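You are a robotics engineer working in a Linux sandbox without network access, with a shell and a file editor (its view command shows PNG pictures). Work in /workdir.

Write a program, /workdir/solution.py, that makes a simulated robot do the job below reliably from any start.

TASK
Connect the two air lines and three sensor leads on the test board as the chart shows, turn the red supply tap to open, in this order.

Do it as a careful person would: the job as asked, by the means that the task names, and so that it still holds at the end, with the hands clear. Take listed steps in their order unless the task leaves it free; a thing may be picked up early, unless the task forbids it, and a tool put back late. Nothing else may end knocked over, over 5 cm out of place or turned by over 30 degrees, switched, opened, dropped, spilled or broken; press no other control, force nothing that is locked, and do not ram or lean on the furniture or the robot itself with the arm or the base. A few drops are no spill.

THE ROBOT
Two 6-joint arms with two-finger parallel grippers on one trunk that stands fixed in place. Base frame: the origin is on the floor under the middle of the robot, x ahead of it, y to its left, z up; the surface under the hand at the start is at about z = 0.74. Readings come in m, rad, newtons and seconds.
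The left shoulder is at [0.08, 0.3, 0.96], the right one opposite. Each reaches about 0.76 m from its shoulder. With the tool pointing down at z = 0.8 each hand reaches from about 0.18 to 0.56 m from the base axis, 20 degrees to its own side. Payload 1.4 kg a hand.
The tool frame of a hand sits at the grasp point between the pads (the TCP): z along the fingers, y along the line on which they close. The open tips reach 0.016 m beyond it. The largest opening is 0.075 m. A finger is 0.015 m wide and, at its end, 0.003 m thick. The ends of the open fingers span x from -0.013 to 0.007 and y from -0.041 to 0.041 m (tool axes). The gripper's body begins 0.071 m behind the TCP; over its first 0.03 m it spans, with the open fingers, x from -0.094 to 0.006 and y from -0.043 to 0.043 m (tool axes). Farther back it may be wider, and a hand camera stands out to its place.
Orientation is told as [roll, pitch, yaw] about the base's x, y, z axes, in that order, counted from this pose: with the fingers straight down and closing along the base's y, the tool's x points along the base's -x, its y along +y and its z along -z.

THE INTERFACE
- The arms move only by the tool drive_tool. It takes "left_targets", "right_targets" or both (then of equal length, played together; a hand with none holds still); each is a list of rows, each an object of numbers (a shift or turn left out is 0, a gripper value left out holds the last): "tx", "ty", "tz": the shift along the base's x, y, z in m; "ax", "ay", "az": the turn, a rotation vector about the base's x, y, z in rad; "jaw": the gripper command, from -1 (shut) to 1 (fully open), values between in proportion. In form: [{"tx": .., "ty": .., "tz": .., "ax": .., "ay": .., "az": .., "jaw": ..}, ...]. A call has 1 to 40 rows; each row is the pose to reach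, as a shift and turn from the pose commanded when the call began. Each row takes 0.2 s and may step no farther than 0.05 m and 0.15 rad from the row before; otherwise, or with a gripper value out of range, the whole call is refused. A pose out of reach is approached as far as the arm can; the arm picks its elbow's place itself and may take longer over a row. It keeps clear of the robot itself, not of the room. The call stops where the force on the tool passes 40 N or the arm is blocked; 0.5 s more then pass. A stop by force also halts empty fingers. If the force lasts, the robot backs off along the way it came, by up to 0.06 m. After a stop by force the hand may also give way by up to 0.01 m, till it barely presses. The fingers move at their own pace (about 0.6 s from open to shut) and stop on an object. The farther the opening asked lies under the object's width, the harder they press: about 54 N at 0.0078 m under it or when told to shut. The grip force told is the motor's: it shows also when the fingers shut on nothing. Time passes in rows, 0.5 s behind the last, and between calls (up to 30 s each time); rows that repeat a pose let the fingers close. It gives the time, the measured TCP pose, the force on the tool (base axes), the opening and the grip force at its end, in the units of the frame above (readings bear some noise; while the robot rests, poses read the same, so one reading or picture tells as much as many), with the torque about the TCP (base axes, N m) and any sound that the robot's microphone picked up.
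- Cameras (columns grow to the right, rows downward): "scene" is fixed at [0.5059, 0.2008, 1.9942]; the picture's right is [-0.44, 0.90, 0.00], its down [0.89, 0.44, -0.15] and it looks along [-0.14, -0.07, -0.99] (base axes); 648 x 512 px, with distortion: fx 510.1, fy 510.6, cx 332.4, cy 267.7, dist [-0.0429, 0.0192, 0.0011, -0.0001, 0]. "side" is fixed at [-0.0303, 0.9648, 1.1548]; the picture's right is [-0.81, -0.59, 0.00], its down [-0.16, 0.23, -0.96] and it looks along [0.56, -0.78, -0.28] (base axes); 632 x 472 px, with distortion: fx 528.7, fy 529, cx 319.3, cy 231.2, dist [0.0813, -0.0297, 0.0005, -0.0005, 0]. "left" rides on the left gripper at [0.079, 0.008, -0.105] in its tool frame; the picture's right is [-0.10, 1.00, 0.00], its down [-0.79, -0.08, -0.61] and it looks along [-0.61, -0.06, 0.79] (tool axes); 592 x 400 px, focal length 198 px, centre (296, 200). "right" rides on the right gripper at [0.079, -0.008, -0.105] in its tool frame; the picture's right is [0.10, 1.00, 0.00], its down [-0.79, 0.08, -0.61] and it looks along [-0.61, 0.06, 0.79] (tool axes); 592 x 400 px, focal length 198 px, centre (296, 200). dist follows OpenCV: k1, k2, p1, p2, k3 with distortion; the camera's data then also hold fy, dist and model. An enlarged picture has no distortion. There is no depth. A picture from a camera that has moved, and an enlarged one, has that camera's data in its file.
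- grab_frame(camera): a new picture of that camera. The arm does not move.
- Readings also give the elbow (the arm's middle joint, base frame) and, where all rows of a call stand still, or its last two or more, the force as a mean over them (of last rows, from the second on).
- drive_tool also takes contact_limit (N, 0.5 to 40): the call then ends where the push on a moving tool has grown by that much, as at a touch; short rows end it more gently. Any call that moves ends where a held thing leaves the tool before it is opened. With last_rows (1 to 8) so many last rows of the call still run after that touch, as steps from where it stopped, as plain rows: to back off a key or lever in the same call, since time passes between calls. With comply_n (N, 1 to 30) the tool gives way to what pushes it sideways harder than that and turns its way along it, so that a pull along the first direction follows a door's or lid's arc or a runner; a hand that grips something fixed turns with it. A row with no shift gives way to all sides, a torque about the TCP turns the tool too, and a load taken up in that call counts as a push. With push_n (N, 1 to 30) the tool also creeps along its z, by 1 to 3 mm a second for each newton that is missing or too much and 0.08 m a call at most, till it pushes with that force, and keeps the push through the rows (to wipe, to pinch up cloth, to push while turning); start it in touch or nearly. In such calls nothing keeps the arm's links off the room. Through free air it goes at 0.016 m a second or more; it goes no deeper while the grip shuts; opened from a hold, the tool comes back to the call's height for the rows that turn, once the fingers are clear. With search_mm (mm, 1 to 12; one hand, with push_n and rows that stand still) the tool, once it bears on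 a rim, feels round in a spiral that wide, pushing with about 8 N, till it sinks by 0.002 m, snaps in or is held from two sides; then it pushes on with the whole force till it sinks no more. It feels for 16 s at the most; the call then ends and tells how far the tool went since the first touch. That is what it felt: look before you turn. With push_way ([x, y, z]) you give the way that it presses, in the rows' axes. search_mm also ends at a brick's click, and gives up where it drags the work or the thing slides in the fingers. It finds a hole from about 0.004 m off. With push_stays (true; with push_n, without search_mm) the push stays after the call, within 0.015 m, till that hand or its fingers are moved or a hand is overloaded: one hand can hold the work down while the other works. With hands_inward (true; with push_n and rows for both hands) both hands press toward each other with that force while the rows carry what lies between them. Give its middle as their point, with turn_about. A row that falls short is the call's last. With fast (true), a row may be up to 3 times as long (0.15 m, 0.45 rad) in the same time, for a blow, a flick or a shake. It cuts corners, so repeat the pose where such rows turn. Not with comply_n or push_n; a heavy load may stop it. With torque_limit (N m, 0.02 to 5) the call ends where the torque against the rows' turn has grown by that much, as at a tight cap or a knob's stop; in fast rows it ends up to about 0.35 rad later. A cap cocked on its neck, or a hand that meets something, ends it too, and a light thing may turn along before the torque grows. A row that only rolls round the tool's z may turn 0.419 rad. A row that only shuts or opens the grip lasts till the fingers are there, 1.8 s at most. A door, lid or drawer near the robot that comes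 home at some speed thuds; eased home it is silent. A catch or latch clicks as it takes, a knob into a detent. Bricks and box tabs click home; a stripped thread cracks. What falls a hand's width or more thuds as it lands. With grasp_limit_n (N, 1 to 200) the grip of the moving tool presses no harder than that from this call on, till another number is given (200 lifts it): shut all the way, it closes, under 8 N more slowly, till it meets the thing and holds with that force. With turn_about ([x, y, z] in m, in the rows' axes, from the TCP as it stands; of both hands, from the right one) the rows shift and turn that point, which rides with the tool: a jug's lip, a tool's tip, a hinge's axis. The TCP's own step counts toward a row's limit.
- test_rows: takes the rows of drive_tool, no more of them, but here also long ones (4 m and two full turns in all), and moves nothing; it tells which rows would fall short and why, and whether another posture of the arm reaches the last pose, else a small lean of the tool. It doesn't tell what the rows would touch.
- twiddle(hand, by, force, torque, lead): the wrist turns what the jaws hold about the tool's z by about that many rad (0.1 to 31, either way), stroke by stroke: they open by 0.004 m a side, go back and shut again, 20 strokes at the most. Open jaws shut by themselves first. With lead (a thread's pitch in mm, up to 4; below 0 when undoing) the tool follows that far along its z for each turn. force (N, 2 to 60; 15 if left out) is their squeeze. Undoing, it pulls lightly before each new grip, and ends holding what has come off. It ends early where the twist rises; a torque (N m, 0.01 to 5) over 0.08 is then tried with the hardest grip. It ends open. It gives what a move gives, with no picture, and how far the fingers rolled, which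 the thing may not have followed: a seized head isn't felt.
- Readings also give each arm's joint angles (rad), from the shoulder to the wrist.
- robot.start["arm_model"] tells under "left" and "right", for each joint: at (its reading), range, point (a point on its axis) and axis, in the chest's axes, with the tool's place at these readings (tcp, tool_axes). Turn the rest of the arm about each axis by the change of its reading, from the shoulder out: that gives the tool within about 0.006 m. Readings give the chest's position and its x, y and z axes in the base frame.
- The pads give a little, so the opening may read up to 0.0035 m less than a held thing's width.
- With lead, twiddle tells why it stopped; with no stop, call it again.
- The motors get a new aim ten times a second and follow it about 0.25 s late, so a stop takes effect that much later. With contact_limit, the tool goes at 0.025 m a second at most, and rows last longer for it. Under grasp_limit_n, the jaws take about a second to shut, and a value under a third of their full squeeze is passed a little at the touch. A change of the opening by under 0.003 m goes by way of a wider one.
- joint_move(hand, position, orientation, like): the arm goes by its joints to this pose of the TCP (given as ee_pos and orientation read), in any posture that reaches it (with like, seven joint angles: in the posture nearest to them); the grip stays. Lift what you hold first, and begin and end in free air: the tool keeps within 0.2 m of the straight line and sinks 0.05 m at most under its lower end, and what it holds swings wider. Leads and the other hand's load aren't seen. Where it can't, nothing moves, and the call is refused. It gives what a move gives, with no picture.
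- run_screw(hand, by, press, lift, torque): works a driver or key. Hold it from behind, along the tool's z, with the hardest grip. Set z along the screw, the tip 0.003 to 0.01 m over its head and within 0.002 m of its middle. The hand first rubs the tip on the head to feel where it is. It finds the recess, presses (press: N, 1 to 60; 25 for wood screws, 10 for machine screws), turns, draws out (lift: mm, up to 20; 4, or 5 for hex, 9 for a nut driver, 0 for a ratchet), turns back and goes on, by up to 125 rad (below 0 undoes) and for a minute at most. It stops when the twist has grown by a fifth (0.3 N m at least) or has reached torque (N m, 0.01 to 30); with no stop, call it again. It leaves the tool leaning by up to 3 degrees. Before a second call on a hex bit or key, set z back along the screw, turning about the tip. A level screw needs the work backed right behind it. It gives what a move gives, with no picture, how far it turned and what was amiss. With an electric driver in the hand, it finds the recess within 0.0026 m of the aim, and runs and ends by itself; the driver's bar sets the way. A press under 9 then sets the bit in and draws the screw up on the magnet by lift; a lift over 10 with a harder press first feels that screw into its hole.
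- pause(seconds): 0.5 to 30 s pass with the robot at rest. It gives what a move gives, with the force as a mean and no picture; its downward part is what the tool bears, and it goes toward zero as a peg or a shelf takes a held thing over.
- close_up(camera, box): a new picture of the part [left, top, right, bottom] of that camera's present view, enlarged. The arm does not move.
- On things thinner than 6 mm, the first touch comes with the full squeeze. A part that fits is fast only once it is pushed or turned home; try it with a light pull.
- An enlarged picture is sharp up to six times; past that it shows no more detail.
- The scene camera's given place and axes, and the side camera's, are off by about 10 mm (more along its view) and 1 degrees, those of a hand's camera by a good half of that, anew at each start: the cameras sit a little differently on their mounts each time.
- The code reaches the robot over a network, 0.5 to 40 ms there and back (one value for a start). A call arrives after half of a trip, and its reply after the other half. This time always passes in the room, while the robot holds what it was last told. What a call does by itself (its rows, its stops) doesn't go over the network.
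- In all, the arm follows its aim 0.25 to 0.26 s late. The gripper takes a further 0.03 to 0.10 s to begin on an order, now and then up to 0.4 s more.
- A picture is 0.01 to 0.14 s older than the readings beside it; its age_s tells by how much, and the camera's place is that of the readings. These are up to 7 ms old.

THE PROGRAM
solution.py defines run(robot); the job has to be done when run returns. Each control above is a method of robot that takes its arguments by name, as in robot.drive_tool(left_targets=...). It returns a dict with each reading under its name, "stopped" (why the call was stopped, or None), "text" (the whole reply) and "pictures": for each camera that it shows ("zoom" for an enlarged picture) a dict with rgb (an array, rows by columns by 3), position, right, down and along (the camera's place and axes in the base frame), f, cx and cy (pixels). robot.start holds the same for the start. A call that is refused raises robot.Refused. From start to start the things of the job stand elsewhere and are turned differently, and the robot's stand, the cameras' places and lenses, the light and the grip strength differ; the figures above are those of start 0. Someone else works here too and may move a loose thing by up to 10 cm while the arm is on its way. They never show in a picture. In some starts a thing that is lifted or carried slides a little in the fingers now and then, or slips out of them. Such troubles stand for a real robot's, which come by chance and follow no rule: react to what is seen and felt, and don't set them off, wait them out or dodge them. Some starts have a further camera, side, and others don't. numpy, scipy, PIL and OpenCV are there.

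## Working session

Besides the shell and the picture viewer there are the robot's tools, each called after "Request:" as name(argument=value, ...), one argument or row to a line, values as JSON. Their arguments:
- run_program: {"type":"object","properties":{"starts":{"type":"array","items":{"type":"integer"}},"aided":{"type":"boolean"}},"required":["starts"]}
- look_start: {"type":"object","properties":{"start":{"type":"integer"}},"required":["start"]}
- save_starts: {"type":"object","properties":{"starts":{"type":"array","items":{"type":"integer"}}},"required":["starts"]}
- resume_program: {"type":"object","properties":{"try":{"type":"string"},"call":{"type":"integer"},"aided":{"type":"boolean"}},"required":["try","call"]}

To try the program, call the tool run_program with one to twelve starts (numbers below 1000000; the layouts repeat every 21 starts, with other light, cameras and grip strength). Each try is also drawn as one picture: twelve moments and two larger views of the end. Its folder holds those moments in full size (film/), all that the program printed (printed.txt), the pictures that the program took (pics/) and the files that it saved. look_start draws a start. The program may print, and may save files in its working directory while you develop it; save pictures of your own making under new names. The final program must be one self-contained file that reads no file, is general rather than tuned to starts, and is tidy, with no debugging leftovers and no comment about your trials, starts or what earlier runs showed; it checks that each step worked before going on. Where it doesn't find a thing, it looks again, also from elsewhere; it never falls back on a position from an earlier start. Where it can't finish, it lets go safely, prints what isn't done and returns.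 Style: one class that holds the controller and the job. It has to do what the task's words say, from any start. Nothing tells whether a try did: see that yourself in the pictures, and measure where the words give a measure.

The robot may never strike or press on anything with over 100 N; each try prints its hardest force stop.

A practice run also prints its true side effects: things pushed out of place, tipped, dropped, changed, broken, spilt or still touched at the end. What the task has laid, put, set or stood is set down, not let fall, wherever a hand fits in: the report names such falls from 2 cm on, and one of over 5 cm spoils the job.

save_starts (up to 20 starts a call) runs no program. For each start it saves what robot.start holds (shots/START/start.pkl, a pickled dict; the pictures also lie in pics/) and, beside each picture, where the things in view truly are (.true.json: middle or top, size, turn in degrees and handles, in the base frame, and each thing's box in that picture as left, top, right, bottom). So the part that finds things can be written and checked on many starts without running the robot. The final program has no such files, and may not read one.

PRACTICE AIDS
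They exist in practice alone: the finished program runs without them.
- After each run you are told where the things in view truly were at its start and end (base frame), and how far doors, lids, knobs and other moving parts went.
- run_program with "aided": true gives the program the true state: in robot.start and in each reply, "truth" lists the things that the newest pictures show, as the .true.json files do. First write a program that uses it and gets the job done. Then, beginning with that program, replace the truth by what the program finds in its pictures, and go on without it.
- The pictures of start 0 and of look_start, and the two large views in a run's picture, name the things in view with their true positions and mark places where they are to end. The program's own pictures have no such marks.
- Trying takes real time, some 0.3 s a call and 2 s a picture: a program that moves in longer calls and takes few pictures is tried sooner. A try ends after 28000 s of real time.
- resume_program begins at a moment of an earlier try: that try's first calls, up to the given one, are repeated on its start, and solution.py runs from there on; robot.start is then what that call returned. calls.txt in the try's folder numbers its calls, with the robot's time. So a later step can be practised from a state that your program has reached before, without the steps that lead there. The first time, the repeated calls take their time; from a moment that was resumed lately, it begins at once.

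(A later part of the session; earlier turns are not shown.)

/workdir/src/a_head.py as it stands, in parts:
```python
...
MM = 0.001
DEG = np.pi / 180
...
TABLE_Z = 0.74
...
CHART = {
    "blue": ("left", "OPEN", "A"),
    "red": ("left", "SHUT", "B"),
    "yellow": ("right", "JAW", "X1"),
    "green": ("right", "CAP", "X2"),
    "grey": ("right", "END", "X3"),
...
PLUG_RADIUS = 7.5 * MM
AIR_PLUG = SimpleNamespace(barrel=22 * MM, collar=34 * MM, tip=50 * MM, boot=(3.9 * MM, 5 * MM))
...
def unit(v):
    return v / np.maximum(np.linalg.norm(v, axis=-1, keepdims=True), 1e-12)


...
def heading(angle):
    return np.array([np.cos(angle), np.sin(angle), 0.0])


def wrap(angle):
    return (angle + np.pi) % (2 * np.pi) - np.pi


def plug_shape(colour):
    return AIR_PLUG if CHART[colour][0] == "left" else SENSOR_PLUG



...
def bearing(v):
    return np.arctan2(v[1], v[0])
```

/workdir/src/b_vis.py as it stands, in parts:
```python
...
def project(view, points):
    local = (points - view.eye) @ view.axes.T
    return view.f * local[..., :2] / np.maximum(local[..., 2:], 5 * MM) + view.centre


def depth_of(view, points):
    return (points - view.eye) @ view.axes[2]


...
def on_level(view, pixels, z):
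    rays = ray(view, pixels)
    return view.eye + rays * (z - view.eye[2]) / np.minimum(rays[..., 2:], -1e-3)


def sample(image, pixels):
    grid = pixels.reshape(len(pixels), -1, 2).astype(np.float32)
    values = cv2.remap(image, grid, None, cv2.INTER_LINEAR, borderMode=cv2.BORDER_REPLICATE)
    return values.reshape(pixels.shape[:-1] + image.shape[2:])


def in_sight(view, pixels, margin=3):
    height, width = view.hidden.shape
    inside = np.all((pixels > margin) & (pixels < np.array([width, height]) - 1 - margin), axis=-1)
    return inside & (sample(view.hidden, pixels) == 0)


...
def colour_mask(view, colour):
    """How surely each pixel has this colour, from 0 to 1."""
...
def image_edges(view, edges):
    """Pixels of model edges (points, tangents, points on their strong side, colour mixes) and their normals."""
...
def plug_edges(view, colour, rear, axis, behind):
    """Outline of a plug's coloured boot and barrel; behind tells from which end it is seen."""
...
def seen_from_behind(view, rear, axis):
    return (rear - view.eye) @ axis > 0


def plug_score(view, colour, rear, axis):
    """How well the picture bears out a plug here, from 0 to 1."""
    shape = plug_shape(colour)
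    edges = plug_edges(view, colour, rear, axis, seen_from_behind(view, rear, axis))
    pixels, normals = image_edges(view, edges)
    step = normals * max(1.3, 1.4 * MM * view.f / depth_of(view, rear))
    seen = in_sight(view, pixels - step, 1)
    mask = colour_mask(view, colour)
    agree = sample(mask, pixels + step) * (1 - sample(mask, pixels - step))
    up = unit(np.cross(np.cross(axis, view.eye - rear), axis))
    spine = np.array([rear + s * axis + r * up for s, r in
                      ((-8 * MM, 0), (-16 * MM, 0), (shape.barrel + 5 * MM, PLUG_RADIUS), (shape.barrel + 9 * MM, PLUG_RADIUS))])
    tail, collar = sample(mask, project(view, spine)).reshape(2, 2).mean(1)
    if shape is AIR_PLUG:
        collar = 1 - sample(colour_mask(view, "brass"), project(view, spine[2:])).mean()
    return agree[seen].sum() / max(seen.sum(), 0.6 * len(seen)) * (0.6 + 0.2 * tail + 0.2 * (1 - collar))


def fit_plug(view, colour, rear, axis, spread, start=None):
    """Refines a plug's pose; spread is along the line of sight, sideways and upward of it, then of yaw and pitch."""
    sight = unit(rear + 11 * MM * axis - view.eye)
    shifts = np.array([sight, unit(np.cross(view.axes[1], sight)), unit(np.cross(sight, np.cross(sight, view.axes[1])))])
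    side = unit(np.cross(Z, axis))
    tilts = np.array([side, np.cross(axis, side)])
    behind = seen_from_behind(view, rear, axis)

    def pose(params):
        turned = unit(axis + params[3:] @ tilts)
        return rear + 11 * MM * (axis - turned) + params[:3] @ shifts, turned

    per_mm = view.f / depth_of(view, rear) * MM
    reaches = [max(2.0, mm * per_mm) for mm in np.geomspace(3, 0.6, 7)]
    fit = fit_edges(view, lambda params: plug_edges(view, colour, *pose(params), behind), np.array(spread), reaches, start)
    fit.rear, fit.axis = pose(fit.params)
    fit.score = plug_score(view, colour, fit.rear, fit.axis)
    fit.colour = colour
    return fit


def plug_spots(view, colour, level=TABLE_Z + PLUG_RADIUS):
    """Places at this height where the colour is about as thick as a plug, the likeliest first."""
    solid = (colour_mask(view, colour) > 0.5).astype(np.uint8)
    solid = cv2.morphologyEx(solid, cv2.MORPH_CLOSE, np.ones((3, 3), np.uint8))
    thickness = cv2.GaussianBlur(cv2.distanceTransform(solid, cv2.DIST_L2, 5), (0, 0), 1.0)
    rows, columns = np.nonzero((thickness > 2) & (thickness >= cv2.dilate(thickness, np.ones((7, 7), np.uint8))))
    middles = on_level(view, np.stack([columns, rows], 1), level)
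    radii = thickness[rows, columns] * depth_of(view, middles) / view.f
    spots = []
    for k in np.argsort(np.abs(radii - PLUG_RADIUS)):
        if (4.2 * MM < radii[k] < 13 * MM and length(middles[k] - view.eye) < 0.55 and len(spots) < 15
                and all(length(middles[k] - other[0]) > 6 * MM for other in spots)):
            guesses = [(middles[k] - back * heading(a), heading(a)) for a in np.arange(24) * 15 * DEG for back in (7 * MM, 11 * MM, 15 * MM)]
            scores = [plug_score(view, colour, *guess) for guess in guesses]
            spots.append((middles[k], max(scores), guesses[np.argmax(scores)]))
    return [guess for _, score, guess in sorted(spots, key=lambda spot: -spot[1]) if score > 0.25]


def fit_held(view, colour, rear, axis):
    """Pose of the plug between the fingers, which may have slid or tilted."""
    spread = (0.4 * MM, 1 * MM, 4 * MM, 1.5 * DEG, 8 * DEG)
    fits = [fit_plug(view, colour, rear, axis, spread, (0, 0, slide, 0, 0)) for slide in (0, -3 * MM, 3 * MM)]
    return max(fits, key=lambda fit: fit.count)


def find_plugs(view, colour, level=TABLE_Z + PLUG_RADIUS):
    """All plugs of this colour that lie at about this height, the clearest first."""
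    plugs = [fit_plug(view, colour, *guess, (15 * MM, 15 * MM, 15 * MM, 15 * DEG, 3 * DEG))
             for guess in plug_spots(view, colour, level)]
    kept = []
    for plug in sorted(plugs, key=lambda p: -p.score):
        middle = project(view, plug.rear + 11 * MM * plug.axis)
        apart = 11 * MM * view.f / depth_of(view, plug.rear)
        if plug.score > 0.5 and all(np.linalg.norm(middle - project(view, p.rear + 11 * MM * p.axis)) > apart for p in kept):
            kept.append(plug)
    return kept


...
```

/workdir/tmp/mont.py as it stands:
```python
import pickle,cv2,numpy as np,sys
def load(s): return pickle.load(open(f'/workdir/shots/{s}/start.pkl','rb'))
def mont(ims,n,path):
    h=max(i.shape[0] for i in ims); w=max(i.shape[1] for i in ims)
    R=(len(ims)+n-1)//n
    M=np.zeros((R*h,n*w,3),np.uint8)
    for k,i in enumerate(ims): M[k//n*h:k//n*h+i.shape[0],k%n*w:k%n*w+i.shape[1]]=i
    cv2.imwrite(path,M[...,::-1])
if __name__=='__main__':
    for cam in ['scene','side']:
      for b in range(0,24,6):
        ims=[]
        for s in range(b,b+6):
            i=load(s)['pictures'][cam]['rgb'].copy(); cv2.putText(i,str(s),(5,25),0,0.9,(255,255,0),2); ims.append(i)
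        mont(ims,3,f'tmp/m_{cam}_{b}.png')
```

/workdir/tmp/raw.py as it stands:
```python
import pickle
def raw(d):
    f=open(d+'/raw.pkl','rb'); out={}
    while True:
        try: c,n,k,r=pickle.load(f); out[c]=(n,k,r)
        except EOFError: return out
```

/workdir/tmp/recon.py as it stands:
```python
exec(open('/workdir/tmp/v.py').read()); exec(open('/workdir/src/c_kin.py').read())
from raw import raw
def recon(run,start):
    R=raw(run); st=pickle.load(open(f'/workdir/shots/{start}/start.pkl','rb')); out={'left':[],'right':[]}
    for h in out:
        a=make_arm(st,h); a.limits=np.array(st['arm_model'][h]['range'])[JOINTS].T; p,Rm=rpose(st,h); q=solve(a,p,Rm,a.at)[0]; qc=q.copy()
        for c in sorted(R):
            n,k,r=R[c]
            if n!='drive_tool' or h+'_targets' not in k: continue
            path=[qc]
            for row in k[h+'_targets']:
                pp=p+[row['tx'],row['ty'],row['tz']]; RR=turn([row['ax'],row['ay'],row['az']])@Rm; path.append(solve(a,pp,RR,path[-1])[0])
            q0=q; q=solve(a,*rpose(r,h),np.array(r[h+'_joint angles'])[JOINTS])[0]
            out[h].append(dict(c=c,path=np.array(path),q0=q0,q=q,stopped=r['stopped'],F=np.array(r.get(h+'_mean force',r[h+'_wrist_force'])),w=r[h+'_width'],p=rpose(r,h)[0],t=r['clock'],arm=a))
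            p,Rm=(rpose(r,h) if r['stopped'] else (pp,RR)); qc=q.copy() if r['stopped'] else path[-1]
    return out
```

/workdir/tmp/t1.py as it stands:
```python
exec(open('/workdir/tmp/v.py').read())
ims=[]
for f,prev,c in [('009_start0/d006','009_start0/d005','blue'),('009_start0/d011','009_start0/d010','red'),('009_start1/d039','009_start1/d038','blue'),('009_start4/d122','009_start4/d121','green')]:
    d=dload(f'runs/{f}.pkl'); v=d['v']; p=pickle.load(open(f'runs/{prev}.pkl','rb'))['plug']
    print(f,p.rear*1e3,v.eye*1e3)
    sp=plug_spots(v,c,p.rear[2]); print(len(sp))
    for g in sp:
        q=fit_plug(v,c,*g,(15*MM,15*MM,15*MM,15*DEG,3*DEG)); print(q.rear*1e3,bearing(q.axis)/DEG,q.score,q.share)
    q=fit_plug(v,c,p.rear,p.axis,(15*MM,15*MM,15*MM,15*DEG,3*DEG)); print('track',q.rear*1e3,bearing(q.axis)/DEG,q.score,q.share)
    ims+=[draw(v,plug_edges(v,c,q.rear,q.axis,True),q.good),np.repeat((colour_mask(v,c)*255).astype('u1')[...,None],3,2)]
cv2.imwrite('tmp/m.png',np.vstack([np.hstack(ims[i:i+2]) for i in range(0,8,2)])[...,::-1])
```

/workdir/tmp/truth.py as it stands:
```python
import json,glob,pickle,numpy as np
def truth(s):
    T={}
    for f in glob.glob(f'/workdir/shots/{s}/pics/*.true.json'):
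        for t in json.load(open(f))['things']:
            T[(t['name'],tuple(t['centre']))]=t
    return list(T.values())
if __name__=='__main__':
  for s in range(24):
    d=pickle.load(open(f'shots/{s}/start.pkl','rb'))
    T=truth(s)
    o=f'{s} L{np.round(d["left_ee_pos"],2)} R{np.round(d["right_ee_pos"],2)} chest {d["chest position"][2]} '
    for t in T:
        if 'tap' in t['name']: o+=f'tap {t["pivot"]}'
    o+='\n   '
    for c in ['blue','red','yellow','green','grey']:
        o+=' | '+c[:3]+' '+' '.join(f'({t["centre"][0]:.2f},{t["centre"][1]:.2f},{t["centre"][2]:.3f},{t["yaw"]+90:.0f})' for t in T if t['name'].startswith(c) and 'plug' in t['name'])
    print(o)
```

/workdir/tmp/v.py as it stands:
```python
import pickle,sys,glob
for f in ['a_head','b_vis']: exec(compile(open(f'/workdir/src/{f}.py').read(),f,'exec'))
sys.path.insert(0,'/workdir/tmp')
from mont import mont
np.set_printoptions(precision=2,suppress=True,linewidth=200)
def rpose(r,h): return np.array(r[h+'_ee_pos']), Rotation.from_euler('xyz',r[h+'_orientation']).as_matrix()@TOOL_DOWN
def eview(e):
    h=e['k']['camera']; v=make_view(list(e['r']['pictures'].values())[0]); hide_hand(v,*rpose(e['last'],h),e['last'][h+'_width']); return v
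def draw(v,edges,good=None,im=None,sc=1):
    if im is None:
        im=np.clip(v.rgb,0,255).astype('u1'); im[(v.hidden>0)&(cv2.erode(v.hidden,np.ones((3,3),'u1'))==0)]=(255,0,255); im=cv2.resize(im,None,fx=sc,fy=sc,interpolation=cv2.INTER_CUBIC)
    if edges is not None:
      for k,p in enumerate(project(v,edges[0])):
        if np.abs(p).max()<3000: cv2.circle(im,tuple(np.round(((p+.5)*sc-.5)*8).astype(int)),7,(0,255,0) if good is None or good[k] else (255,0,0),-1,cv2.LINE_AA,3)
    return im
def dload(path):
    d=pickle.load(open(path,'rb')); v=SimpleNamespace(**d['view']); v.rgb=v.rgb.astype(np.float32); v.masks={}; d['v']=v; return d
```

```bash
cd /workdir; cut -d' ' -f2- runs/012_start1/log.txt | sort -s -k2,2
```

```text
t3 + 1 res    6.0   11.2  -15.3  -24.4   22.0   15.5 | raw    6.6   12.5  -15.3  -23.8   22.9   15.4 | p  -10.2   -1.2   -3.0
t5 + 1 res   14.4   10.2  -21.5  -20.5   26.7   22.6 | raw   13.6   10.5  -22.3  -19.8   25.9   20.4 | p  -11.3   -3.8   -4.8
t7 + 1 res    7.1   16.3  -24.3  -21.9   25.8   18.1 | raw    6.6   17.5  -24.3  -23.8   25.9   17.4 | p  -12.4   -1.5   -3.8
t9 + 1 res    7.1   22.6  -24.3  -22.4   18.7   15.1 | raw    7.6   22.5  -26.3  -21.8   20.9   15.4 | p  -11.6   -2.4   -1.8
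t11 + 1 res    7.0   20.9  -19.5  -28.4   24.3   16.6 | raw    7.6   21.5  -20.3  -28.8   23.9   17.4 | p  -11.6   -1.5   -1.5
t12 + 1 res    2.6   18.2  -17.3  -28.9   19.2   14.3 | raw    2.6   19.5  -19.3  -26.8   20.9   13.4 | p  -11.3   -0.7   -1.7
t15 + 3 res    7.9   15.4  -22.5  -15.2   16.9    9.1 | raw    7.6   14.5  -22.3  -16.8   16.9    8.4 | p  -10.0   -2.4   -3.0
t18 + 3 res    0.8   13.2  -21.3  -15.4   11.0    7.1 | raw    0.6   12.5  -20.3  -16.8   10.9    7.4 | p  -10.1   -0.9   -3.3
t20 + 3 res    5.8   21.5  -29.9  -16.7   12.8    9.5 | raw    6.6   22.5  -31.3  -16.8   13.9   10.4 | p  -12.4   -2.9   -3.3
t23 + 3 res    9.7   17.3  -19.2  -18.1   17.9   11.8 | raw    9.6   17.5  -19.3  -17.8   18.9   12.4 | p   -9.2   -2.8   -1.7
t26 + 3 res    6.9   16.0  -19.0  -20.6   15.6    8.1 | raw    6.6   15.5  -19.3  -19.8   13.9    7.4 | p   -9.9   -2.2   -2.2
t28 + 3 res    9.8   12.9  -24.8   -9.4   16.6    9.0 | raw    9.6   14.5  -26.3   -9.8   16.9    8.4 | p   -9.7   -3.0   -4.0
t2 - 1 res   -6.9  -27.6   25.0   14.0  -14.8  -10.8 | raw   -7.4  -27.5   24.7   13.2  -14.1  -11.6 | p    9.5    1.5   -0.1
t4 - 1 res   -5.7  -24.8   27.0   15.8  -19.1  -17.4 | raw   -7.4  -24.5   25.7   16.2  -21.1  -18.6 | p   11.1    0.9    1.4
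t6 - 1 res   -3.7  -20.3   11.9   28.4  -18.5  -15.5 | raw   -4.4  -20.5   12.7   27.2  -19.1  -15.6 | p    9.0   -0.0   -0.6
t8 - 1 res  -11.2  -20.6   18.7   19.4  -22.4  -24.1 | raw  -12.4  -20.5   17.7   20.2  -22.1  -25.6 | p    9.2    2.1    0.6
t10 - 1 res  -10.7  -12.9    2.4   28.1  -22.3  -21.9 | raw  -12.4  -11.5    1.7   28.2  -24.1  -24.6 | p    6.0    1.4   -1.1
t12 - 1 res  -10.1  -18.5   15.7   18.4  -21.8  -21.5 | raw  -11.4  -17.5   13.7   20.2  -22.1  -22.6 | p    8.1    1.6    0.3
t14 - 3 res   -5.6  -12.4    8.4   15.1   -8.8   -7.0 | raw   -7.4  -11.5    8.7   13.2  -10.1   -8.6 | p    5.2    1.3   -0.2
t16 - 3 res   -9.4  -12.6    4.6   23.7  -12.4  -12.7 | raw   -9.4  -11.5    5.7   21.2  -12.1  -11.6 | p    5.7    2.2   -0.7
t19 - 3 res  -10.4  -11.9    4.9   22.5  -13.9  -11.9 | raw  -11.4  -11.5    5.7   23.2  -15.1  -13.6 | p    5.6    2.2   -0.5
t22 - 3 res   -1.3  -17.2    2.1   27.4   -7.0   -3.0 | raw   -2.4  -17.5    3.7   27.2   -8.1   -4.6 | p    5.3    0.1   -2.5
t24 - 3 res  -10.3  -19.7   15.8   14.6  -13.0  -15.7 | raw  -11.4  -20.5   15.7   15.2  -14.1  -17.6 | p    6.9    2.7   -0.3
t27 - 3 res   -4.3  -17.0   10.7   16.4   -8.9   -9.5 | raw   -4.4  -17.5    8.7   18.2   -8.1   -8.6 | p    5.9    1.1   -0.8
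t33 pause    8.6   11.8  -24.9   -6.5   15.7   10.0
t34 pause    8.3   11.9  -24.0   -7.4   15.6    9.7
t29 same res    9.8   11.9  -25.7   -7.6   16.7   10.8 | raw    7.6   12.5  -26.3   -9.8   13.9    8.4 | p   -9.7   -3.1   -4.4
t30 same res    9.6   11.7  -25.0   -8.1   16.5   10.6 | raw    7.6   12.5  -24.3   -9.8   13.9    8.4 | p   -9.6   -3.0   -4.3
t30 same res    9.3   11.3  -24.5   -8.2   16.4   10.4 | raw    7.6   12.5  -24.3   -9.8   13.9    8.4 | p   -9.5   -2.9   -4.3
t31 same res    9.4   11.2  -23.9   -8.7   16.4   10.4 | raw    7.6   12.5  -24.3   -9.8   13.9    8.4 | p   -9.4   -2.9   -4.2
t37 same10 res    7.9   11.2  -22.2   -8.5   15.4    9.3 | raw    6.6   12.5  -22.3   -7.8   13.9    8.4 | p   -8.8   -2.4   -3.7
t39 same10 res    6.7   11.7  -21.5   -8.0   13.4    8.5 | raw    6.6   10.5  -20.3   -7.8   13.9    8.4 | p   -8.4   -2.2   -3.3
```

```bash
cd /workdir; sed -n '77,145p' runs/009_start0/log.txt | grep -v "> board\|TEXT" | cut -c1-150; for s in 0 1 4; do echo == $s; grep "=====\|entered\|press4\| tip" runs/009_start$s/log.txt | awk '{if($3=="tip"){l=$0}else{if($3=="entered")print l; print}}' | cut -d' ' -f3-9 | tr '\n' ' ' | sed 's/=====/\n/g'; done
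```

```text
c89 t94 plans ((0 28 0))
c91 t98<35> sight [564 -241 744] -8.99 -1.08 1
c93 t99<36> sight [563 -243 746] -9.37 -0.958 0.955
c95 t101<37> sight [563 -245 745] -9.46 -0.589 0.906
c95 t101 grip miss [0.9 0.7 2.1] [-0.7 0.3 2.4]
c96 t103 width 0.0132
c96 t103 spares [0.45 0.77 -0.01 1.00 -0.04 1.00 -0.07 0.97 -0.09 0.92 -0.12]
c101 t116<39> held [9.6 0.1 10.0] [-0.88 0.01 0.48] was [9.5 -0.0 9.9] [-0.87 -0.00 0.48] 0.432 0.789
c102 t116 tip [-17.1 3.1 4.9] aside 4.1 [0.70 0.14]
c104 t117 tip [-7.5 -0.7 1.8] aside 1.18 [0.01 -0.34]
c106 t118 tip [-4.9 -1.2 2.3] aside 1.05 [-0.04 -0.27]
c108 t119 tip [-4.4 -1.3 2.1] aside 1.2 [-0.13 0.00]
c110 t120 tip [-4.0 -1.1 2.8] aside 1.42 [-0.27 0.01]
c112 t121 tip [-4.6 -2.4 -0.0] aside 2.88 [-0.37 0.05]
c114 t122 tip [-3.9 -0.3 3.2] aside 1.47 [-0.24 0.12]
c116 t124 entered [0.4 3.4 -1.6] [0.28 -0.07] [-6.0 -6.5 -0.3] ((432 -96 782 0) (422 129 782 0))
c118 t125 press4 [0.6 3.4 -1.4] [0.26 0.08] [-9.5 -8.0 0.3] ((432 -96 782 0) (423 129 782 0))
c120 t126 press12 [1.0 3.5 -1.1] [0.46 -0.02] [-17.7 -7.6 0.2] ((432 -96 782 0) (423 129 782 0))
c122 t128 press20 [1.2 3.3 -1.1] [0.67 0.04] [-25.5 -7.4 -0.8] ((432 -96 782 0) (423 129 782 0))
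c123 t129 STOPPED stopped in row 3 (right hand): the arm was blocked; the commanded pose is now the measured one
c124 t129 press28 [-5.3 6.0 -2.2] [1.36 -0.68] [-1.6 0.6 -0.9] ((432 -96 782 0) (423 128 782 0))
c127 t132 pulled [-12.3 5.8 -5.6] [1.9 -1.6] [3.0 3.4 -0.9] ((432 -96 782 0) (420 125 779 0))
c128 t133 gave 5.4 
c130 t134<53> held [9.7 0.1 10.0] [-0.87 0.01 0.49] was [9.6 0.1 10.0] [-0.88 0.01 0.48] 0.568 0.842
c131 t134 tip [-1.9 -11.5 -3.3] aside 12.1 [-1.24 0.56]
c133 t136 tip [0.1 -5.6 5.7] aside 7.68 [-0.93 0.68]
c135 t137 tip [0.8 -3.7 6.1] aside 7.03 [-0.60 0.54]
c137 t139 tip [-0.8 -3.3 1.4] aside 3.45 [-0.54 0.52]
c139 t140 tip [-3.5 -3.6 -0.2] aside 3.79 [-0.41 0.16]
c141 t142 tip [-4.9 -3.7 -0.4] aside 4.23 [-0.30 -0.14]
c143 t143 tip [-5.0 -1.6 1.3] aside 1.62 [-0.02 -0.11]
c145 t145 entered [4.5 3.3 0.7] [-0.93 -1.26] [-5.8 -8.4 -0.5] ((432 -96 782 -1) (422 130 786 0))
c147 t146 press4 [0.4 3.9 2.8] [0.45 -0.25] [-10.8 -8.1 -0.5] ((432 -96 782 -1) (422 130 786 0))
c149 t147 press12 [0.6 3.9 3.1] [0.56 -0.46] [-19.0 -9.3 0.7] ((432 -96 782 -1) (422 129 787 0))
c151 t148 press20 [0.6 4.1 3.2] [0.61 -0.78] [-27.0 -8.5 0.5] ((432 -96 782 -1) (423 129 787 0))
c152 t150 STOPPED stopped in row 3 (right hand): the arm was blocked; the commanded pose is now the measured one
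c153 t150 press28 [0.2 3.8 3.0] [0.61 -1.18] [-1.8 -0.2 0.1] ((432 -96 782 -1) (422 129 787 0))
c156 t153 pulled [-9.4 2.5 0.4] [1.0 -2.6] [1.8 2.0 -0.4] ((432 -96 782 -1) (419 124 786 0))
c157 t154 gave 6.94 
c157 t154 SETBACK the yellow plug did not latch in X1
== 0

 blue OPEN 
 red SHUT 
 yellow JAW tip [-6.5 -0.5 0.5] aside 2.03 [-0.08 entered [1.0 2.6 -0.5] [0.08 -0.16] [-4.8 press4 [1.4 2.4 -0.3] [0.41 -0.07] [-8.7 
 yellow X1 tip [-3.9 -0.3 3.2] aside 1.47 [-0.24 entered [0.4 3.4 -1.6] [0.28 -0.07] [-6.0 press4 [0.6 3.4 -1.4] [0.26 0.08] [-9.5 tip [-5.0 -1.6 1.3] aside 1.62 [-0.02 entered [4.5 3.3 0.7] [-0.93 -1.26] [-5.8 press4 [0.4 3.9 2.8] [0.45 -0.25] [-10.8 
 green CAP tip [-5.3 -0.7 2.2] aside 0.562 [0.07 entered [-0.4 1.7 -2.6] [0.17 -0.08] [-4.0 press4 [1.5 2.2 -1.7] [0.23 0.13] [-6.7 
 green X2 tip [-4.6 -1.2 2.3] aside 1.12 [-0.17 entered [0.9 2.3 0.9] [0.23 -0.05] [-5.4 press4 [0.9 2.2 0.8] [0.33 -0.12] [-8.1 tip [-5.8 -0.6 1.4] aside 0.889 [0.26 entered [1.43 -0.19 -0.51] [0.08 -0.41] [-4.8 press4 [3.9 -0.1 -0.4] [-0.09 -0.22] [-9.4 
 grey END == 1

 blue OPEN tip [-5.8 0.6 1.9] aside 0.647 [0.16 entered [-0.7 -0.4 -4.4] [-0.08 -0.56] [-4.0 press4 [2.7 -0.7 -2.8] [-0.11 0.08] [-6.4 tip [-6.2 -0.3 2.6] aside 0.492 [-0.19 entered [3.1 0.6 -1.1] [0.15 0.32] [-8.5 press4 [3.0 0.3 -1.3] [0.08 0.38] [-8.9 
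 blue A 
 red SHUT tip [-6.2 1.1 2.1] aside 1.12 [0.12 entered [4.4 0.1 -2.3] [-0.04 0.25] [-3.8 press4 [3.3 2.9 -3.4] [0.57 -0.00] [-8.4 tip [-6.5 0.2 1.3] aside 1.2 [0.58 entered [2.8 -1.9 -8.5] [-1.4 -1.7] [-6.0 press4 [3.3 -1.6 -8.8] [-1.5 -1.8] [-7.8 
 yellow JAW tip [-5.5 -0.8 1.7] aside 0.553 [-0.24 entered [2.9 0.1 -0.9] [-0.07 0.10] [-7.9 press4 [2.9 -0.0 -0.7] [-0.04 -0.03] [-7.6 
 yellow X1 tip [-4.6 -1.1 2.0] aside 0.933 [-0.16 entered [1.11 -0.11 -0.80] [0.10 -0.15] [-5.5 press4 [2.5 0.2 -1.0] [0.03 0.09] [-7.2 
 green CAP tip [-5.2 -0.2 2.3] aside 0.578 [-0.02 entered [0.8 0.1 -3.4] [0.45 -0.12] [-5.1 press4 [1.2 0.3 -3.1] [0.94 -0.01] [-5.6 
 green X2 tip [-6.5 0.1 2.5] aside 0.45 [-0.15 entered [2.2 0.2 -1.0] [0.33 -0.14] [-6.5 press4 [2.9 -0.1 -0.9] [0.40 -0.17] [-7.8 
 grey END == 4

 blue OPEN tip [-4.5 1.0 4.3] aside 2.07 [0.14 entered [3.8 0.3 0.9] [-0.02 0.35] [-5.5 press4 [4.3 -0.2 0.6] [-0.10 0.22] [-6.0 
 blue A tip [-5.1 0.1 2.5] aside 0.0355 [0.12 entered [0.43 0.03 1.39] [-0.44 -0.32] [-8.9 press4 [3.2 -0.1 2.1] [-0.35 -0.32] [-6.2 
 red SHUT tip [-5.5 0.9 2.1] aside 0.823 [0.06 entered [1.1 0.4 -1.7] [0.06 -0.48] [-6.1 press4 [2.5 0.6 -0.8] [-0.03 -0.25] [-6.4 
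 red B 
 yellow JAW tip [-6.4 -0.2 2.3] aside 0.0707 [0.12 entered [1.7 0.4 -0.7] [0.13 0.01] [-3.8 press4 [2.9 0.4 -0.5] [0.09 0.01] [-6.1 
 yellow X1 tip [-3.7 0.0 1.8] aside 0.643 [-0.06 entered [-1.9 2.4 -5.8] [0.59 -0.75] [-3.2 press4 [-0.5 2.0 -5.6] [0.48 -0.98] [-6.7 tip [-8.5 1.1 -1.7] aside 4.32 [0.24 entered [-7.2 0.9 -2.6] [0.80 -1.03] [-8.0 press4 [-6.2 1.1 -2.3] [0.70 -0.97] [-7.8 
 green CAP 
 grey END tip [-4.3 -0.5 1.0] aside 0.755 [-0.05 entered [1.5 -0.6 -2.0] [-0.11 -0.25] [-4.1 press4 [5.4 0.9 -0.7] [0.17 -0.00] [-5.3 
 grey X3 tip [-5.1 -0.6 2.0] aside 0.48 [-0.34 entered [0.4 2.7 -1.9] [0.54 -0.48] [-4.7 press4 [0.9 2.9 -2.2] [0.93 -0.33] [-7.5 tip [-5.1 0.5 1.8] aside 0.866 [0.02 entered [0.9 4.9 -1.5] [0.32 0.13] [-6.1 press4 [1.0 4.9 -1.6] [0.38 -0.01] [-8.2 
```

```bash
cd /workdir && python3 - <<'E'
exec(open('/workdir/tmp/recon.py').read())
R=raw('runs/009_start0')
for c in range(19,34):
    n,k,r=R[c]
    if n=='drive_tool':
        rows=k['left_targets']; print(c,len(rows),r['left_ee_pos'],r['left_orientation'],r['left_joint angles'],r['left_wrist_force'],np.array([rows[-1][a] for a in ('tx','ty','tz','ax','ay','az')]).round(3))
        if c==28:
            for row in rows: print('    ',np.array([row[a] for a in ('tx','ty','tz','ax','ay','az')]).round(3))
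E
cat shots/0/pics/*scene.true.json | head -c 600; ls shots/0 shots/0/pics
```

```text
19 4 [0.3835, 0.4389, 0.7542] [0.004, -0.496, -0.197] [-0.475, 0.482, 0.0, 2.272, -0.016, 1.272, -0.611] [-0.2, -0.3, 3.5] [0. 0. 0. 0. 0. 0.]
20 6 [0.3712, 0.439, 0.7765] [-0.002, -0.485, -0.194] [-0.494, 0.384, 0.0, 2.293, 0.079, 1.269, -0.628] [3.3, 1.0, -2.8] [-0.01  0.    0.04  0.   -0.01 -0.  ]
21 13 [0.3792, 0.4179, 0.9304] [-0.009, 0.105, -0.005] [-0.304, 0.538, 0.0, 1.361, 1.346, 1.593, -0.307] [-6.0, -1.4, -0.6] [ 0.01 -0.02  0.15  0.08  0.61  0.2 ]
25 8 [0.5202, 0.4191, 0.9322] [-0.002, -0.22, -0.002] [-0.251, 0.848, 0.0, 0.798, 1.285, 1.515, -0.246] [-9.0, -1.5, -2.6] [ 0.15 -0.   -0.   -0.02 -0.35 -0.  ]
28 22 [0.578, 0.4457, 0.748] [0.058, -0.215, 0.538] [-0.262, 1.442, 0.0, 0.375, 1.133, 1.684, 0.272] [-6.2, -1.2, 0.5] [-0.12 -0.02 -0.35  0.09  0.67  0.51]
     [-0. -0.  0. -0.  0. -0.]
     [ 0.01  0.01 -0.    0.02 -0.02  0.06]
     [ 0.02  0.02 -0.01  0.04 -0.05  0.13]
     [ 0.04  0.03 -0.02  0.04 -0.09  0.24]
     [ 0.05  0.03 -0.04  0.05 -0.09  0.35]
     [ 0.04  0.03 -0.07  0.05 -0.02  0.4 ]
     [ 0.03  0.03 -0.1   0.06  0.05  0.46]
     [ 0.05  0.03 -0.08  0.07 -0.04  0.49]
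     [ 0.07  0.04 -0.07  0.07 -0.13  0.53]
     [ 0.08  0.04 -0.05  0.07 -0.22  0.56]
     [ 0.08  0.04 -0.08  0.07 -0.17  0.56]
     [ 0.1   0.04 -0.11  0.07 -0.2   0.56]
     [ 0.08  0.04 -0.14  0.08 -0.11  0.56]
     [ 0.06  0.03 -0.17  0.08 -0.02  0.55]
     [ 0.04  0.03 -0.19  0.08  0.08  0.55]
     [ 0.02  0.02 -0.21  0.08  0.18  0.55]
     [-0.01  0.01 -0.25  0.08  0.28  0.54]
     [-0.03  0.01 -0.28  0.09  0.38  0.53]
     [-0.06 -0.   -0.3   0.09  0.48  0.53]
     [-0.09 -0.01 -0.33  0.09  0.57  0.52]
     [-0.12 -0.02 -0.35  0.09  0.67  0.51]
     [-0.12 -0.02 -0.35  0.09  0.67  0.51]
30 6 [0.6024, 0.4553, 0.759] [0.021, -0.358, 0.543] [-0.265, 1.293, 0.0, 0.648, 0.862, 1.688, 0.262] [-3.2, -1.8, -1.0] [ 0.04  0.02  0.02  0.08 -0.22 -0.  ]
31 4 [0.6353, 0.4611, 0.7688] [-0.018, -0.473, 0.566] [-0.258, 1.342, 0.0, 0.538, 0.805, 1.691, 0.274] [-11.3, -2.5, 1.6] [ 0.02 -0.01 -0.01  0.   -0.05  0.01]
32 4 [0.6218, 0.4602, 0.7564] [-0.005, -0.433, 0.555] [-0.265, 1.312, 0.0, 0.635, 0.777, 1.686, 0.265] [8.5, 1.7, -1.7] [-0.03 -0.    0.01 -0.04  0.07 -0.02]
{"time_s": 0.0, "things": [{"name": "blue air line", "centre": [0.287, 0.486, 0.744], "corners": [[0.228, 0.524, 0.743], [0.214, 0.474, 0.742], [0.373, 0.442, 0.747], [0.384, 0.491, 0.747]], "top_z": 0.747, "box": [439, 281, 493, 347]}, {"name": "blue air plug", "centre": [0.411, 0.485, 0.747], "size": [0.015, 0.015, 0.06], "yaw": -102.0, "tilt": 90, "foot_top_z": [0.74, 0.755], "box": [441, 346, 457, 367]}, {"name": "blue air plug", "centre": [0.4, 0.436, 0.747], "size": [0.015, 0.015, 0.06], "yaw": -102.0, "tilt": 90, "foot_top_z": [0.74, 0.755], "box": [424, 333, 441, 355]}, {"name": "red ashots/0:
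pics
start.pkl

shots/0/pics:
000_left.json
000_left.png
000_left.true.json
000_right.json
000_right.png
000_right.true.json
000_scene.json
000_scene.png
000_scene.true.json
000_side.json
000_side.png
000_side.true.json
```

View /workdir/start0/pics/000_side.png

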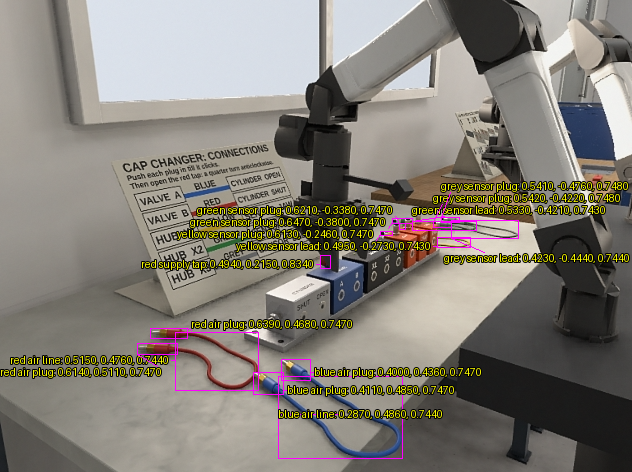

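```bash
cd /workdir && cat tmp/t_surv.py; echo ------; cat tmp/t_plug.py | head -50; ls runs/005_start1 | head; ls tmp/*.py
```

```text
exec(open('/workdir/tmp/v.py').read())
import time
from truth import truth
ims=[]
for s in map(int,sys.argv[1:]):
    log=pickle.load(open(f'runs/005_start{s}/log.pkl','rb')); T=[t for t in truth(s) if 'plug' in t['name']]
    for e in log:
        if e['name'] in('close_up','grab_frame') and e['tag']=='survey':
            v=eview(e); t=time.time(); im=draw(v,None); o=''
            for c in CHART:
                P=find_plugs(v,c)
                for p in P:
                    im=draw(v,plug_edges(v,c,p.rear,p.axis,seen_from_behind(v,p.rear,p.axis)),p.good,im)
                    d=[np.linalg.norm(np.array(t['centre'])-p.rear-0.018*p.axis) for t in T if t['name'].startswith(c)]
                    o+=f' {c[:3]}:{min(d+[9])*1000:.0f}/{np.degrees(np.arctan2(p.axis[1],p.axis[0])):.0f}/{p.score:.2f}'
            print(s,e['k']['camera'],round(v.f),round(time.time()-t,2),o)
            ims.append(cv2.resize(im,None,fx=0.67,fy=0.67,interpolation=cv2.INTER_AREA))
mont(ims,4,'tmp/a.png')
------
exec(open('/workdir/tmp/v.py').read())
import time
ims=[]
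for s in map(int,sys.argv[1:]):
    log=pickle.load(open(f'runs/005_start{s}/log.pkl','rb'))
    for e in log:
        if e['name']=='close_up' and isinstance(e['tag'],tuple):
            v=eview(e); c=e['tag'][1]; t=time.time(); P=find_plugs(v,c); im=draw(v,None)
            for p in P:
                im=draw(v,plug_edges(v,c,p.rear,p.axis,seen_from_behind(v,p.rear,p.axis)),p.good,im)
            print(s,c,np.array(e['tag'][2]),round(e['tag'][3]),round(time.time()-t,2),[(np.round(p.rear*1000),round(np.degrees(np.arctan2(p.axis[1],p.axis[0]))),round(p.score,2)) for p in P])
            ims.append(cv2.resize(im,None,fx=0.67,fy=0.67,interpolation=cv2.INTER_AREA))
mont(ims,4,'tmp/a.png')
calls.txt
film
film.png
log.pkl
pics
printed.txt
solution.py
tmp/an1.py
tmp/an2.py
tmp/an3.py
tmp/an4.py
tmp/an5.py
tmp/ba.py
tmp/base.py
tmp/dbg.py
tmp/kin.py
tmp/mont.py
tmp/mp.py
tmp/raw.py
tmp/recon.py
tmp/run_dev.py
tmp/t1.py
tmp/t2.py
tmp/t_board.py
tmp/t_dims.py
tmp/t_dims2.py
tmp/t_fr.py
tmp/t_hue.py
tmp/t_mask.py
tmp/t_noise.py
tmp/t_plug.py
tmp/t_reach.py
tmp/t_stiff.py
tmp/t_stiff2.py
tmp/t_stiff3.py
tmp/t_surv.py
tmp/t_tips.py
tmp/top.py
tmp/truth.py
tmp/v.py
tmp/x1.py
tmp/x_id.py
tmp/x_search.py
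```

```bash
cd /workdir && cp src/b_vis.py tmp/b_vis_old.py && python3 - <<'E'
s=open('src/b_vis.py').read()
a=s.index('def plug_score'); b=s.index('def fit_plug')
s=s[:a]+'''def other_leads(view, colour):
    """How surely each pixel shows a lead of another colour."""
    if (colour, "others") not in view.masks:
        view.masks[colour, "others"] = np.max([colour_mask(view, other) for other in CHART if other != colour], 0)
    return view.masks[colour, "others"]


def plug_likeness(view, colour, rears, axes):
    """Rough scores, from 0 to 1, for many poses of a plug at once; a lead may lie across it."""
    barrel = plug_shape(colour).barrel / MM
    sides = unit(np.cross(axes, view.eye - rears))
    frames = np.stack([axes, sides, np.cross(sides, axes)], 1)
    mask, others = colour_mask(view, colour), other_leads(view, colour)

    def share(image, marks):
        return sample(image, project(view, rears[:, None] + np.array(marks) * MM @ frames)).mean(1)

    maybe = np.maximum(mask, 0.7 * others)
    body = share(maybe, [(s, across, 0) for s in (2, 8, 14, 20) for across in (-5, 5)])
    tail = share(maybe, [(-5, 0, 0), (-12, 0, 0), (-18, 0, 0)])
    flanks = share(mask, [(s, across, 0) for s in (-13, 3, 11, 19) for across in (-10.5, 10.5)])
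    nose = share(mask, [(barrel + s, across, 6.5) for s in (5, 11) for across in (-3.5, 3.5)])
    return body ** 2 * (0.4 + 0.6 * tail) * (1 - flanks) * (1 - 0.8 * nose)


def plug_score(view, colour, rear, axis):
    """How well the outline in the picture bears out a plug here, from 0 to 1."""
    shape = plug_shape(colour)
    edges = plug_edges(view, colour, rear, axis, seen_from_behind(view, rear, axis))
    pixels, normals = image_edges(view, edges)
    step = normals * max(1.3, 1.4 * MM * view.f / depth_of(view, rear))
    mask = colour_mask(view, colour)
    inside = sample(mask, pixels + step)
    seen = in_sight(view, pixels - step, 1) * (1 - sample(other_leads(view, colour), pixels + step) * (1 - inside))
    agree = inside * (1 - sample(mask, pixels - step))
    up = unit(np.cross(np.cross(axis, view.eye - rear), axis))
    spine = np.array([rear + s * axis + r * up for s, r in
                      ((-8 * MM, 0), (-16 * MM, 0), (shape.barrel + 5 * MM, PLUG_RADIUS), (shape.barrel + 9 * MM, PLUG_RADIUS))])
    tail, collar = sample(mask, project(view, spine)).reshape(2, 2).mean(1)
    if shape is AIR_PLUG:
        collar = 1 - sample(colour_mask(view, "brass"), project(view, spine[2:])).mean()
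    return agree @ seen / max(seen.sum(), 0.6 * len(seen)) * (0.6 + 0.2 * tail + 0.2 * (1 - collar))


'''+s[b:]
a=s.index('def plug_spots'); b=s.index('def fit_held')
s=s[:a]+'''def plug_spots(view, colour, level=TABLE_Z + PLUG_RADIUS):
    """Rough poses of plugs that lie at about this height, the likeliest first."""
    mask = colour_mask(view, colour)
    per_mm = view.f * MM * -view.axes[2, 2] / (view.eye[2] - level)
    stride = max(int(2 * per_mm), 1)
    dense = cv2.blur(mask, (2 * int(5 * per_mm) + 1,) * 2)
    pixels = np.argwhere(dense[::stride, ::stride] > 0.3)[:, ::-1] * stride
    middles = on_level(view, pixels, level)
    middles = middles[np.linalg.norm(middles - view.eye, axis=1) < 0.55]
    middles = middles[::len(middles) // 1200 + 1]
    if len(middles) == 0:
        return []
    axes = np.tile([heading(angle) for angle in np.arange(24) * 15 * DEG], (len(middles), 1))
    middles = np.repeat(middles, 24, 0)
    scores = plug_likeness(view, colour, middles - 11 * MM * axes, axes)
    spots = []
    while scores.max() > 0.3 and len(spots) < 6:
        best = np.argmax(scores)
        spots.append((middles[best] - 11 * MM * axes[best], axes[best]))
        scores[(np.linalg.norm(middles - middles[best], axis=1) < 13 * MM) & (axes @ axes[best] > -0.3)] = 0
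    return spots


'''+s[b:]
a=s.index('def find_plugs'); b=s.index('    kept = []')
s=s[:a]+'''def find_plugs(view, colour, level=TABLE_Z + PLUG_RADIUS, guesses=()):
    """All plugs of this colour that lie at about this height, the clearest first."""
    plugs = [fit_plug(view, colour, *guess, (15 * MM, 15 * MM, 15 * MM, 15 * DEG, 3 * DEG))
             for guess in plug_spots(view, colour, level) + list(guesses)]
'''+s[b:]
open('src/b_vis.py','w').write(s)
E
cat > tmp/t_find.py <<'E'
import sys,time
exec(open('/workdir/tmp/v.py').read())
if sys.argv[1]=='old': exec(open('/workdir/tmp/b_vis_old.py').read())
from truth import truth
tot=[0,0,0,0]; t0=time.time(); n=0
for s in (0,1,2,3,5,6,7,8,9,10,11,12):
    try: log=pickle.load(open(f'runs/005_start{s}/log.pkl','rb'))
    except Exception as e: continue
    T=[t for t in truth(s) if 'plug' in t['name']]
    for k,e in enumerate(log):
        if e['name']=='close_up' and (e['tag']=='survey' or isinstance(e['tag'],tuple)):
            v=eview(e); o=''
            for c in ([e['tag'][1]] if isinstance(e['tag'],tuple) else [c for c in CHART if CHART[c][0]==e['k']['camera']]):
                P=find_plugs(v,c); n+=1
                vis=[t for t in T if t['name'].startswith(c) and in_sight(v,project(v,np.array([t['centre']])),25)[0]]
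                hit=0
                for p in P:
                    d=[np.linalg.norm(np.array(t['centre'])-p.rear-0.018*p.axis)+abs(wrap(bearing(p.axis)-(t['yaw']+90)*DEG))*0.1 for t in T if t['name'].startswith(c)]
                    if min(d+[9])<0.06: hit+=1
                    else: tot[2]+=1; o+=f' FALSE {c} {p.score:.2f}'
                tot[0]+=len(vis); tot[1]+=min(hit,len(vis))
                if hit<len(vis): o+=f' MISS {c} {hit}/{len(vis)}'
            if o: print(s,k,round(v.f),o)
print(tot,(time.time()-t0)/n)
E
python3 tmp/t_find.py old > tmp/old.txt & python3 tmp/t_find.py new > tmp/new.txt; wait; cat tmp/old.txt; echo; cat tmp/new.txt; python3 tmp/t1.py
```

```text
1 7 397  FALSE blue 0.66 FALSE blue 0.62 MISS blue 0/2
1 8 397  FALSE blue 0.61 MISS blue 0/1 MISS red 0/2
1 26 397  FALSE grey 0.51
2 22 397  MISS yellow 0/1
2 26 397  MISS yellow 0/2
3 21 397  FALSE grey 0.88 FALSE grey 0.79 MISS grey 0/2
3 25 397  FALSE grey 0.99 FALSE grey 0.98 MISS grey 0/2
5 3 397  FALSE blue 0.52
6 22 397  FALSE yellow 0.86
8 3 397  FALSE red 0.51
8 22 397  FALSE grey 0.55
9 22 397  FALSE grey 0.57
9 34 592  FALSE grey 0.54
10 21 397  MISS green 0/1
10 22 397  FALSE grey 0.55
[284, 271, 15, 0] 0.09780245086773723

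0 21 397  MISS grey 1/2
1 7 397  FALSE blue 0.78 FALSE blue 0.73 MISS blue 0/2
1 8 397  FALSE blue 0.76 MISS blue 0/1 MISS red 0/2
1 22 397  FALSE grey 0.53
2 8 397  MISS blue 0/1
3 21 397  FALSE grey 0.88 FALSE grey 0.78 MISS grey 0/2
3 25 397  FALSE grey 0.99 FALSE grey 0.87 MISS grey 0/2
6 22 397  FALSE yellow 0.86
8 22 397  FALSE grey 0.54
9 22 397  FALSE grey 0.51
10 21 397  MISS green 0/1
10 22 397  FALSE grey 0.55
10 26 397  FALSE grey 0.51
11 17 397  FALSE yellow 0.50
11 18 397  FALSE yellow 0.51 FALSE yellow 0.50
11 21 397  FALSE yellow 0.51
11 30 592  FALSE green 0.56
12 7 397  FALSE blue 0.51
12 17 397  FALSE yellow 0.58
12 18 397  FALSE yellow 0.57
12 22 397  FALSE green 0.59
[284, 272, 22, 0] 0.12367976684959567
009_start0/d006 [380.71 437.8  742.65] [267.82 473.98 808.83]
6
[381.35 439.14 742.58] -10.891462001199017 0.77593124 0.8863636363636364
[381.49 439.09 742.51] -10.876930858125268 0.77481395 0.8863636363636364
[392.13 488.84 740.67] -12.02041196495883 0.6569599 0.8076923076923077
[387.17 436.91 740.4 ] 143.1237394884883 0.44322225 0.25
[388.83 488.82 742.04] -12.047118733716363 0.6882972 0.6923076923076923
[357.84 446.4  742.81] -0.0018135687386197426 0.29101232 0.0
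track [381.29 439.15 742.7 ] -10.86435402275603 0.7684673 0.9090909090909091
009_start0/d011 [615.43 456.39 731.39] [516.44 410.04 816.53]
6
[646.78 469.15 732.6 ] 31.602485295730528 0.4971591 0.29545454545454547
[661.51 481.42 729.26] 25.1400223405845 0.31079373 0.3181818181818182
[626.65 525.04 732.43] 36.02996474048739 0.39255565 0.2631578947368421
[605.8  521.32 729.75] -1.5238968514760642 0.24233833 0.07407407407407407
[645.76 471.13 731.31] -156.60284535801048 0.21970831 0.25
[629.68 540.5  734.18] -89.32798242004174 0.157638 0.14285714285714285
track [613.37 454.96 730.24] 28.999877419565948 0.2888777 0.20454545454545456
009_start1/d039 [396.38 214.2  749.19] [275.49 238.19 850.27]
6
[441.43 255.23 752.81] -4.35570408660724 0.5640909 0.4642857142857143
[361.24 272.85 752.23] -172.65523086957933 0.23917662 0.22727272727272727
[379.62 268.18 751.57] -1.939474622118889 0.4002123 0.1590909090909091
[455.08 256.78 745.19] 6.590533530706033 0.40846077 0.24242424242424243
[431.3  194.71 748.74] 60.62829975049517 0.36152527 0.18181818181818182
[400.3  276.84 736.28] 11.054865658591769 0.7443277 0.6136363636363636
track [397.07 215.18 750.04] -3.278988289413801 0.019898055 0.0
009_start4/d122 [ 376.61 -107.43  743.39] [330.43  -1.83 859.  ]
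6
[ 387.41 -105.82  742.15] -71.73327857428112 0.993576 0.6136363636363636
[373.41 -76.28 742.58] -72.40054498864174 0.20852439 0.1590909090909091
[ 384.84 -103.22  743.42] 117.05370527342869 0.099728025 0.20454545454545456
[ 386.85 -114.04  742.91] 103.06351788896623 0.10798461 0.11363636363636363
[378.22 -88.12 743.3 ] -71.27739903075982 0.2075797 0.11363636363636363
[ 390.52 -115.4   742.08] -71.15655855382624 0.36081785 0.2727272727272727
track [ 376.27 -107.44  743.24] -71.99518308513748 0.079757474 0.022727272727272728
```

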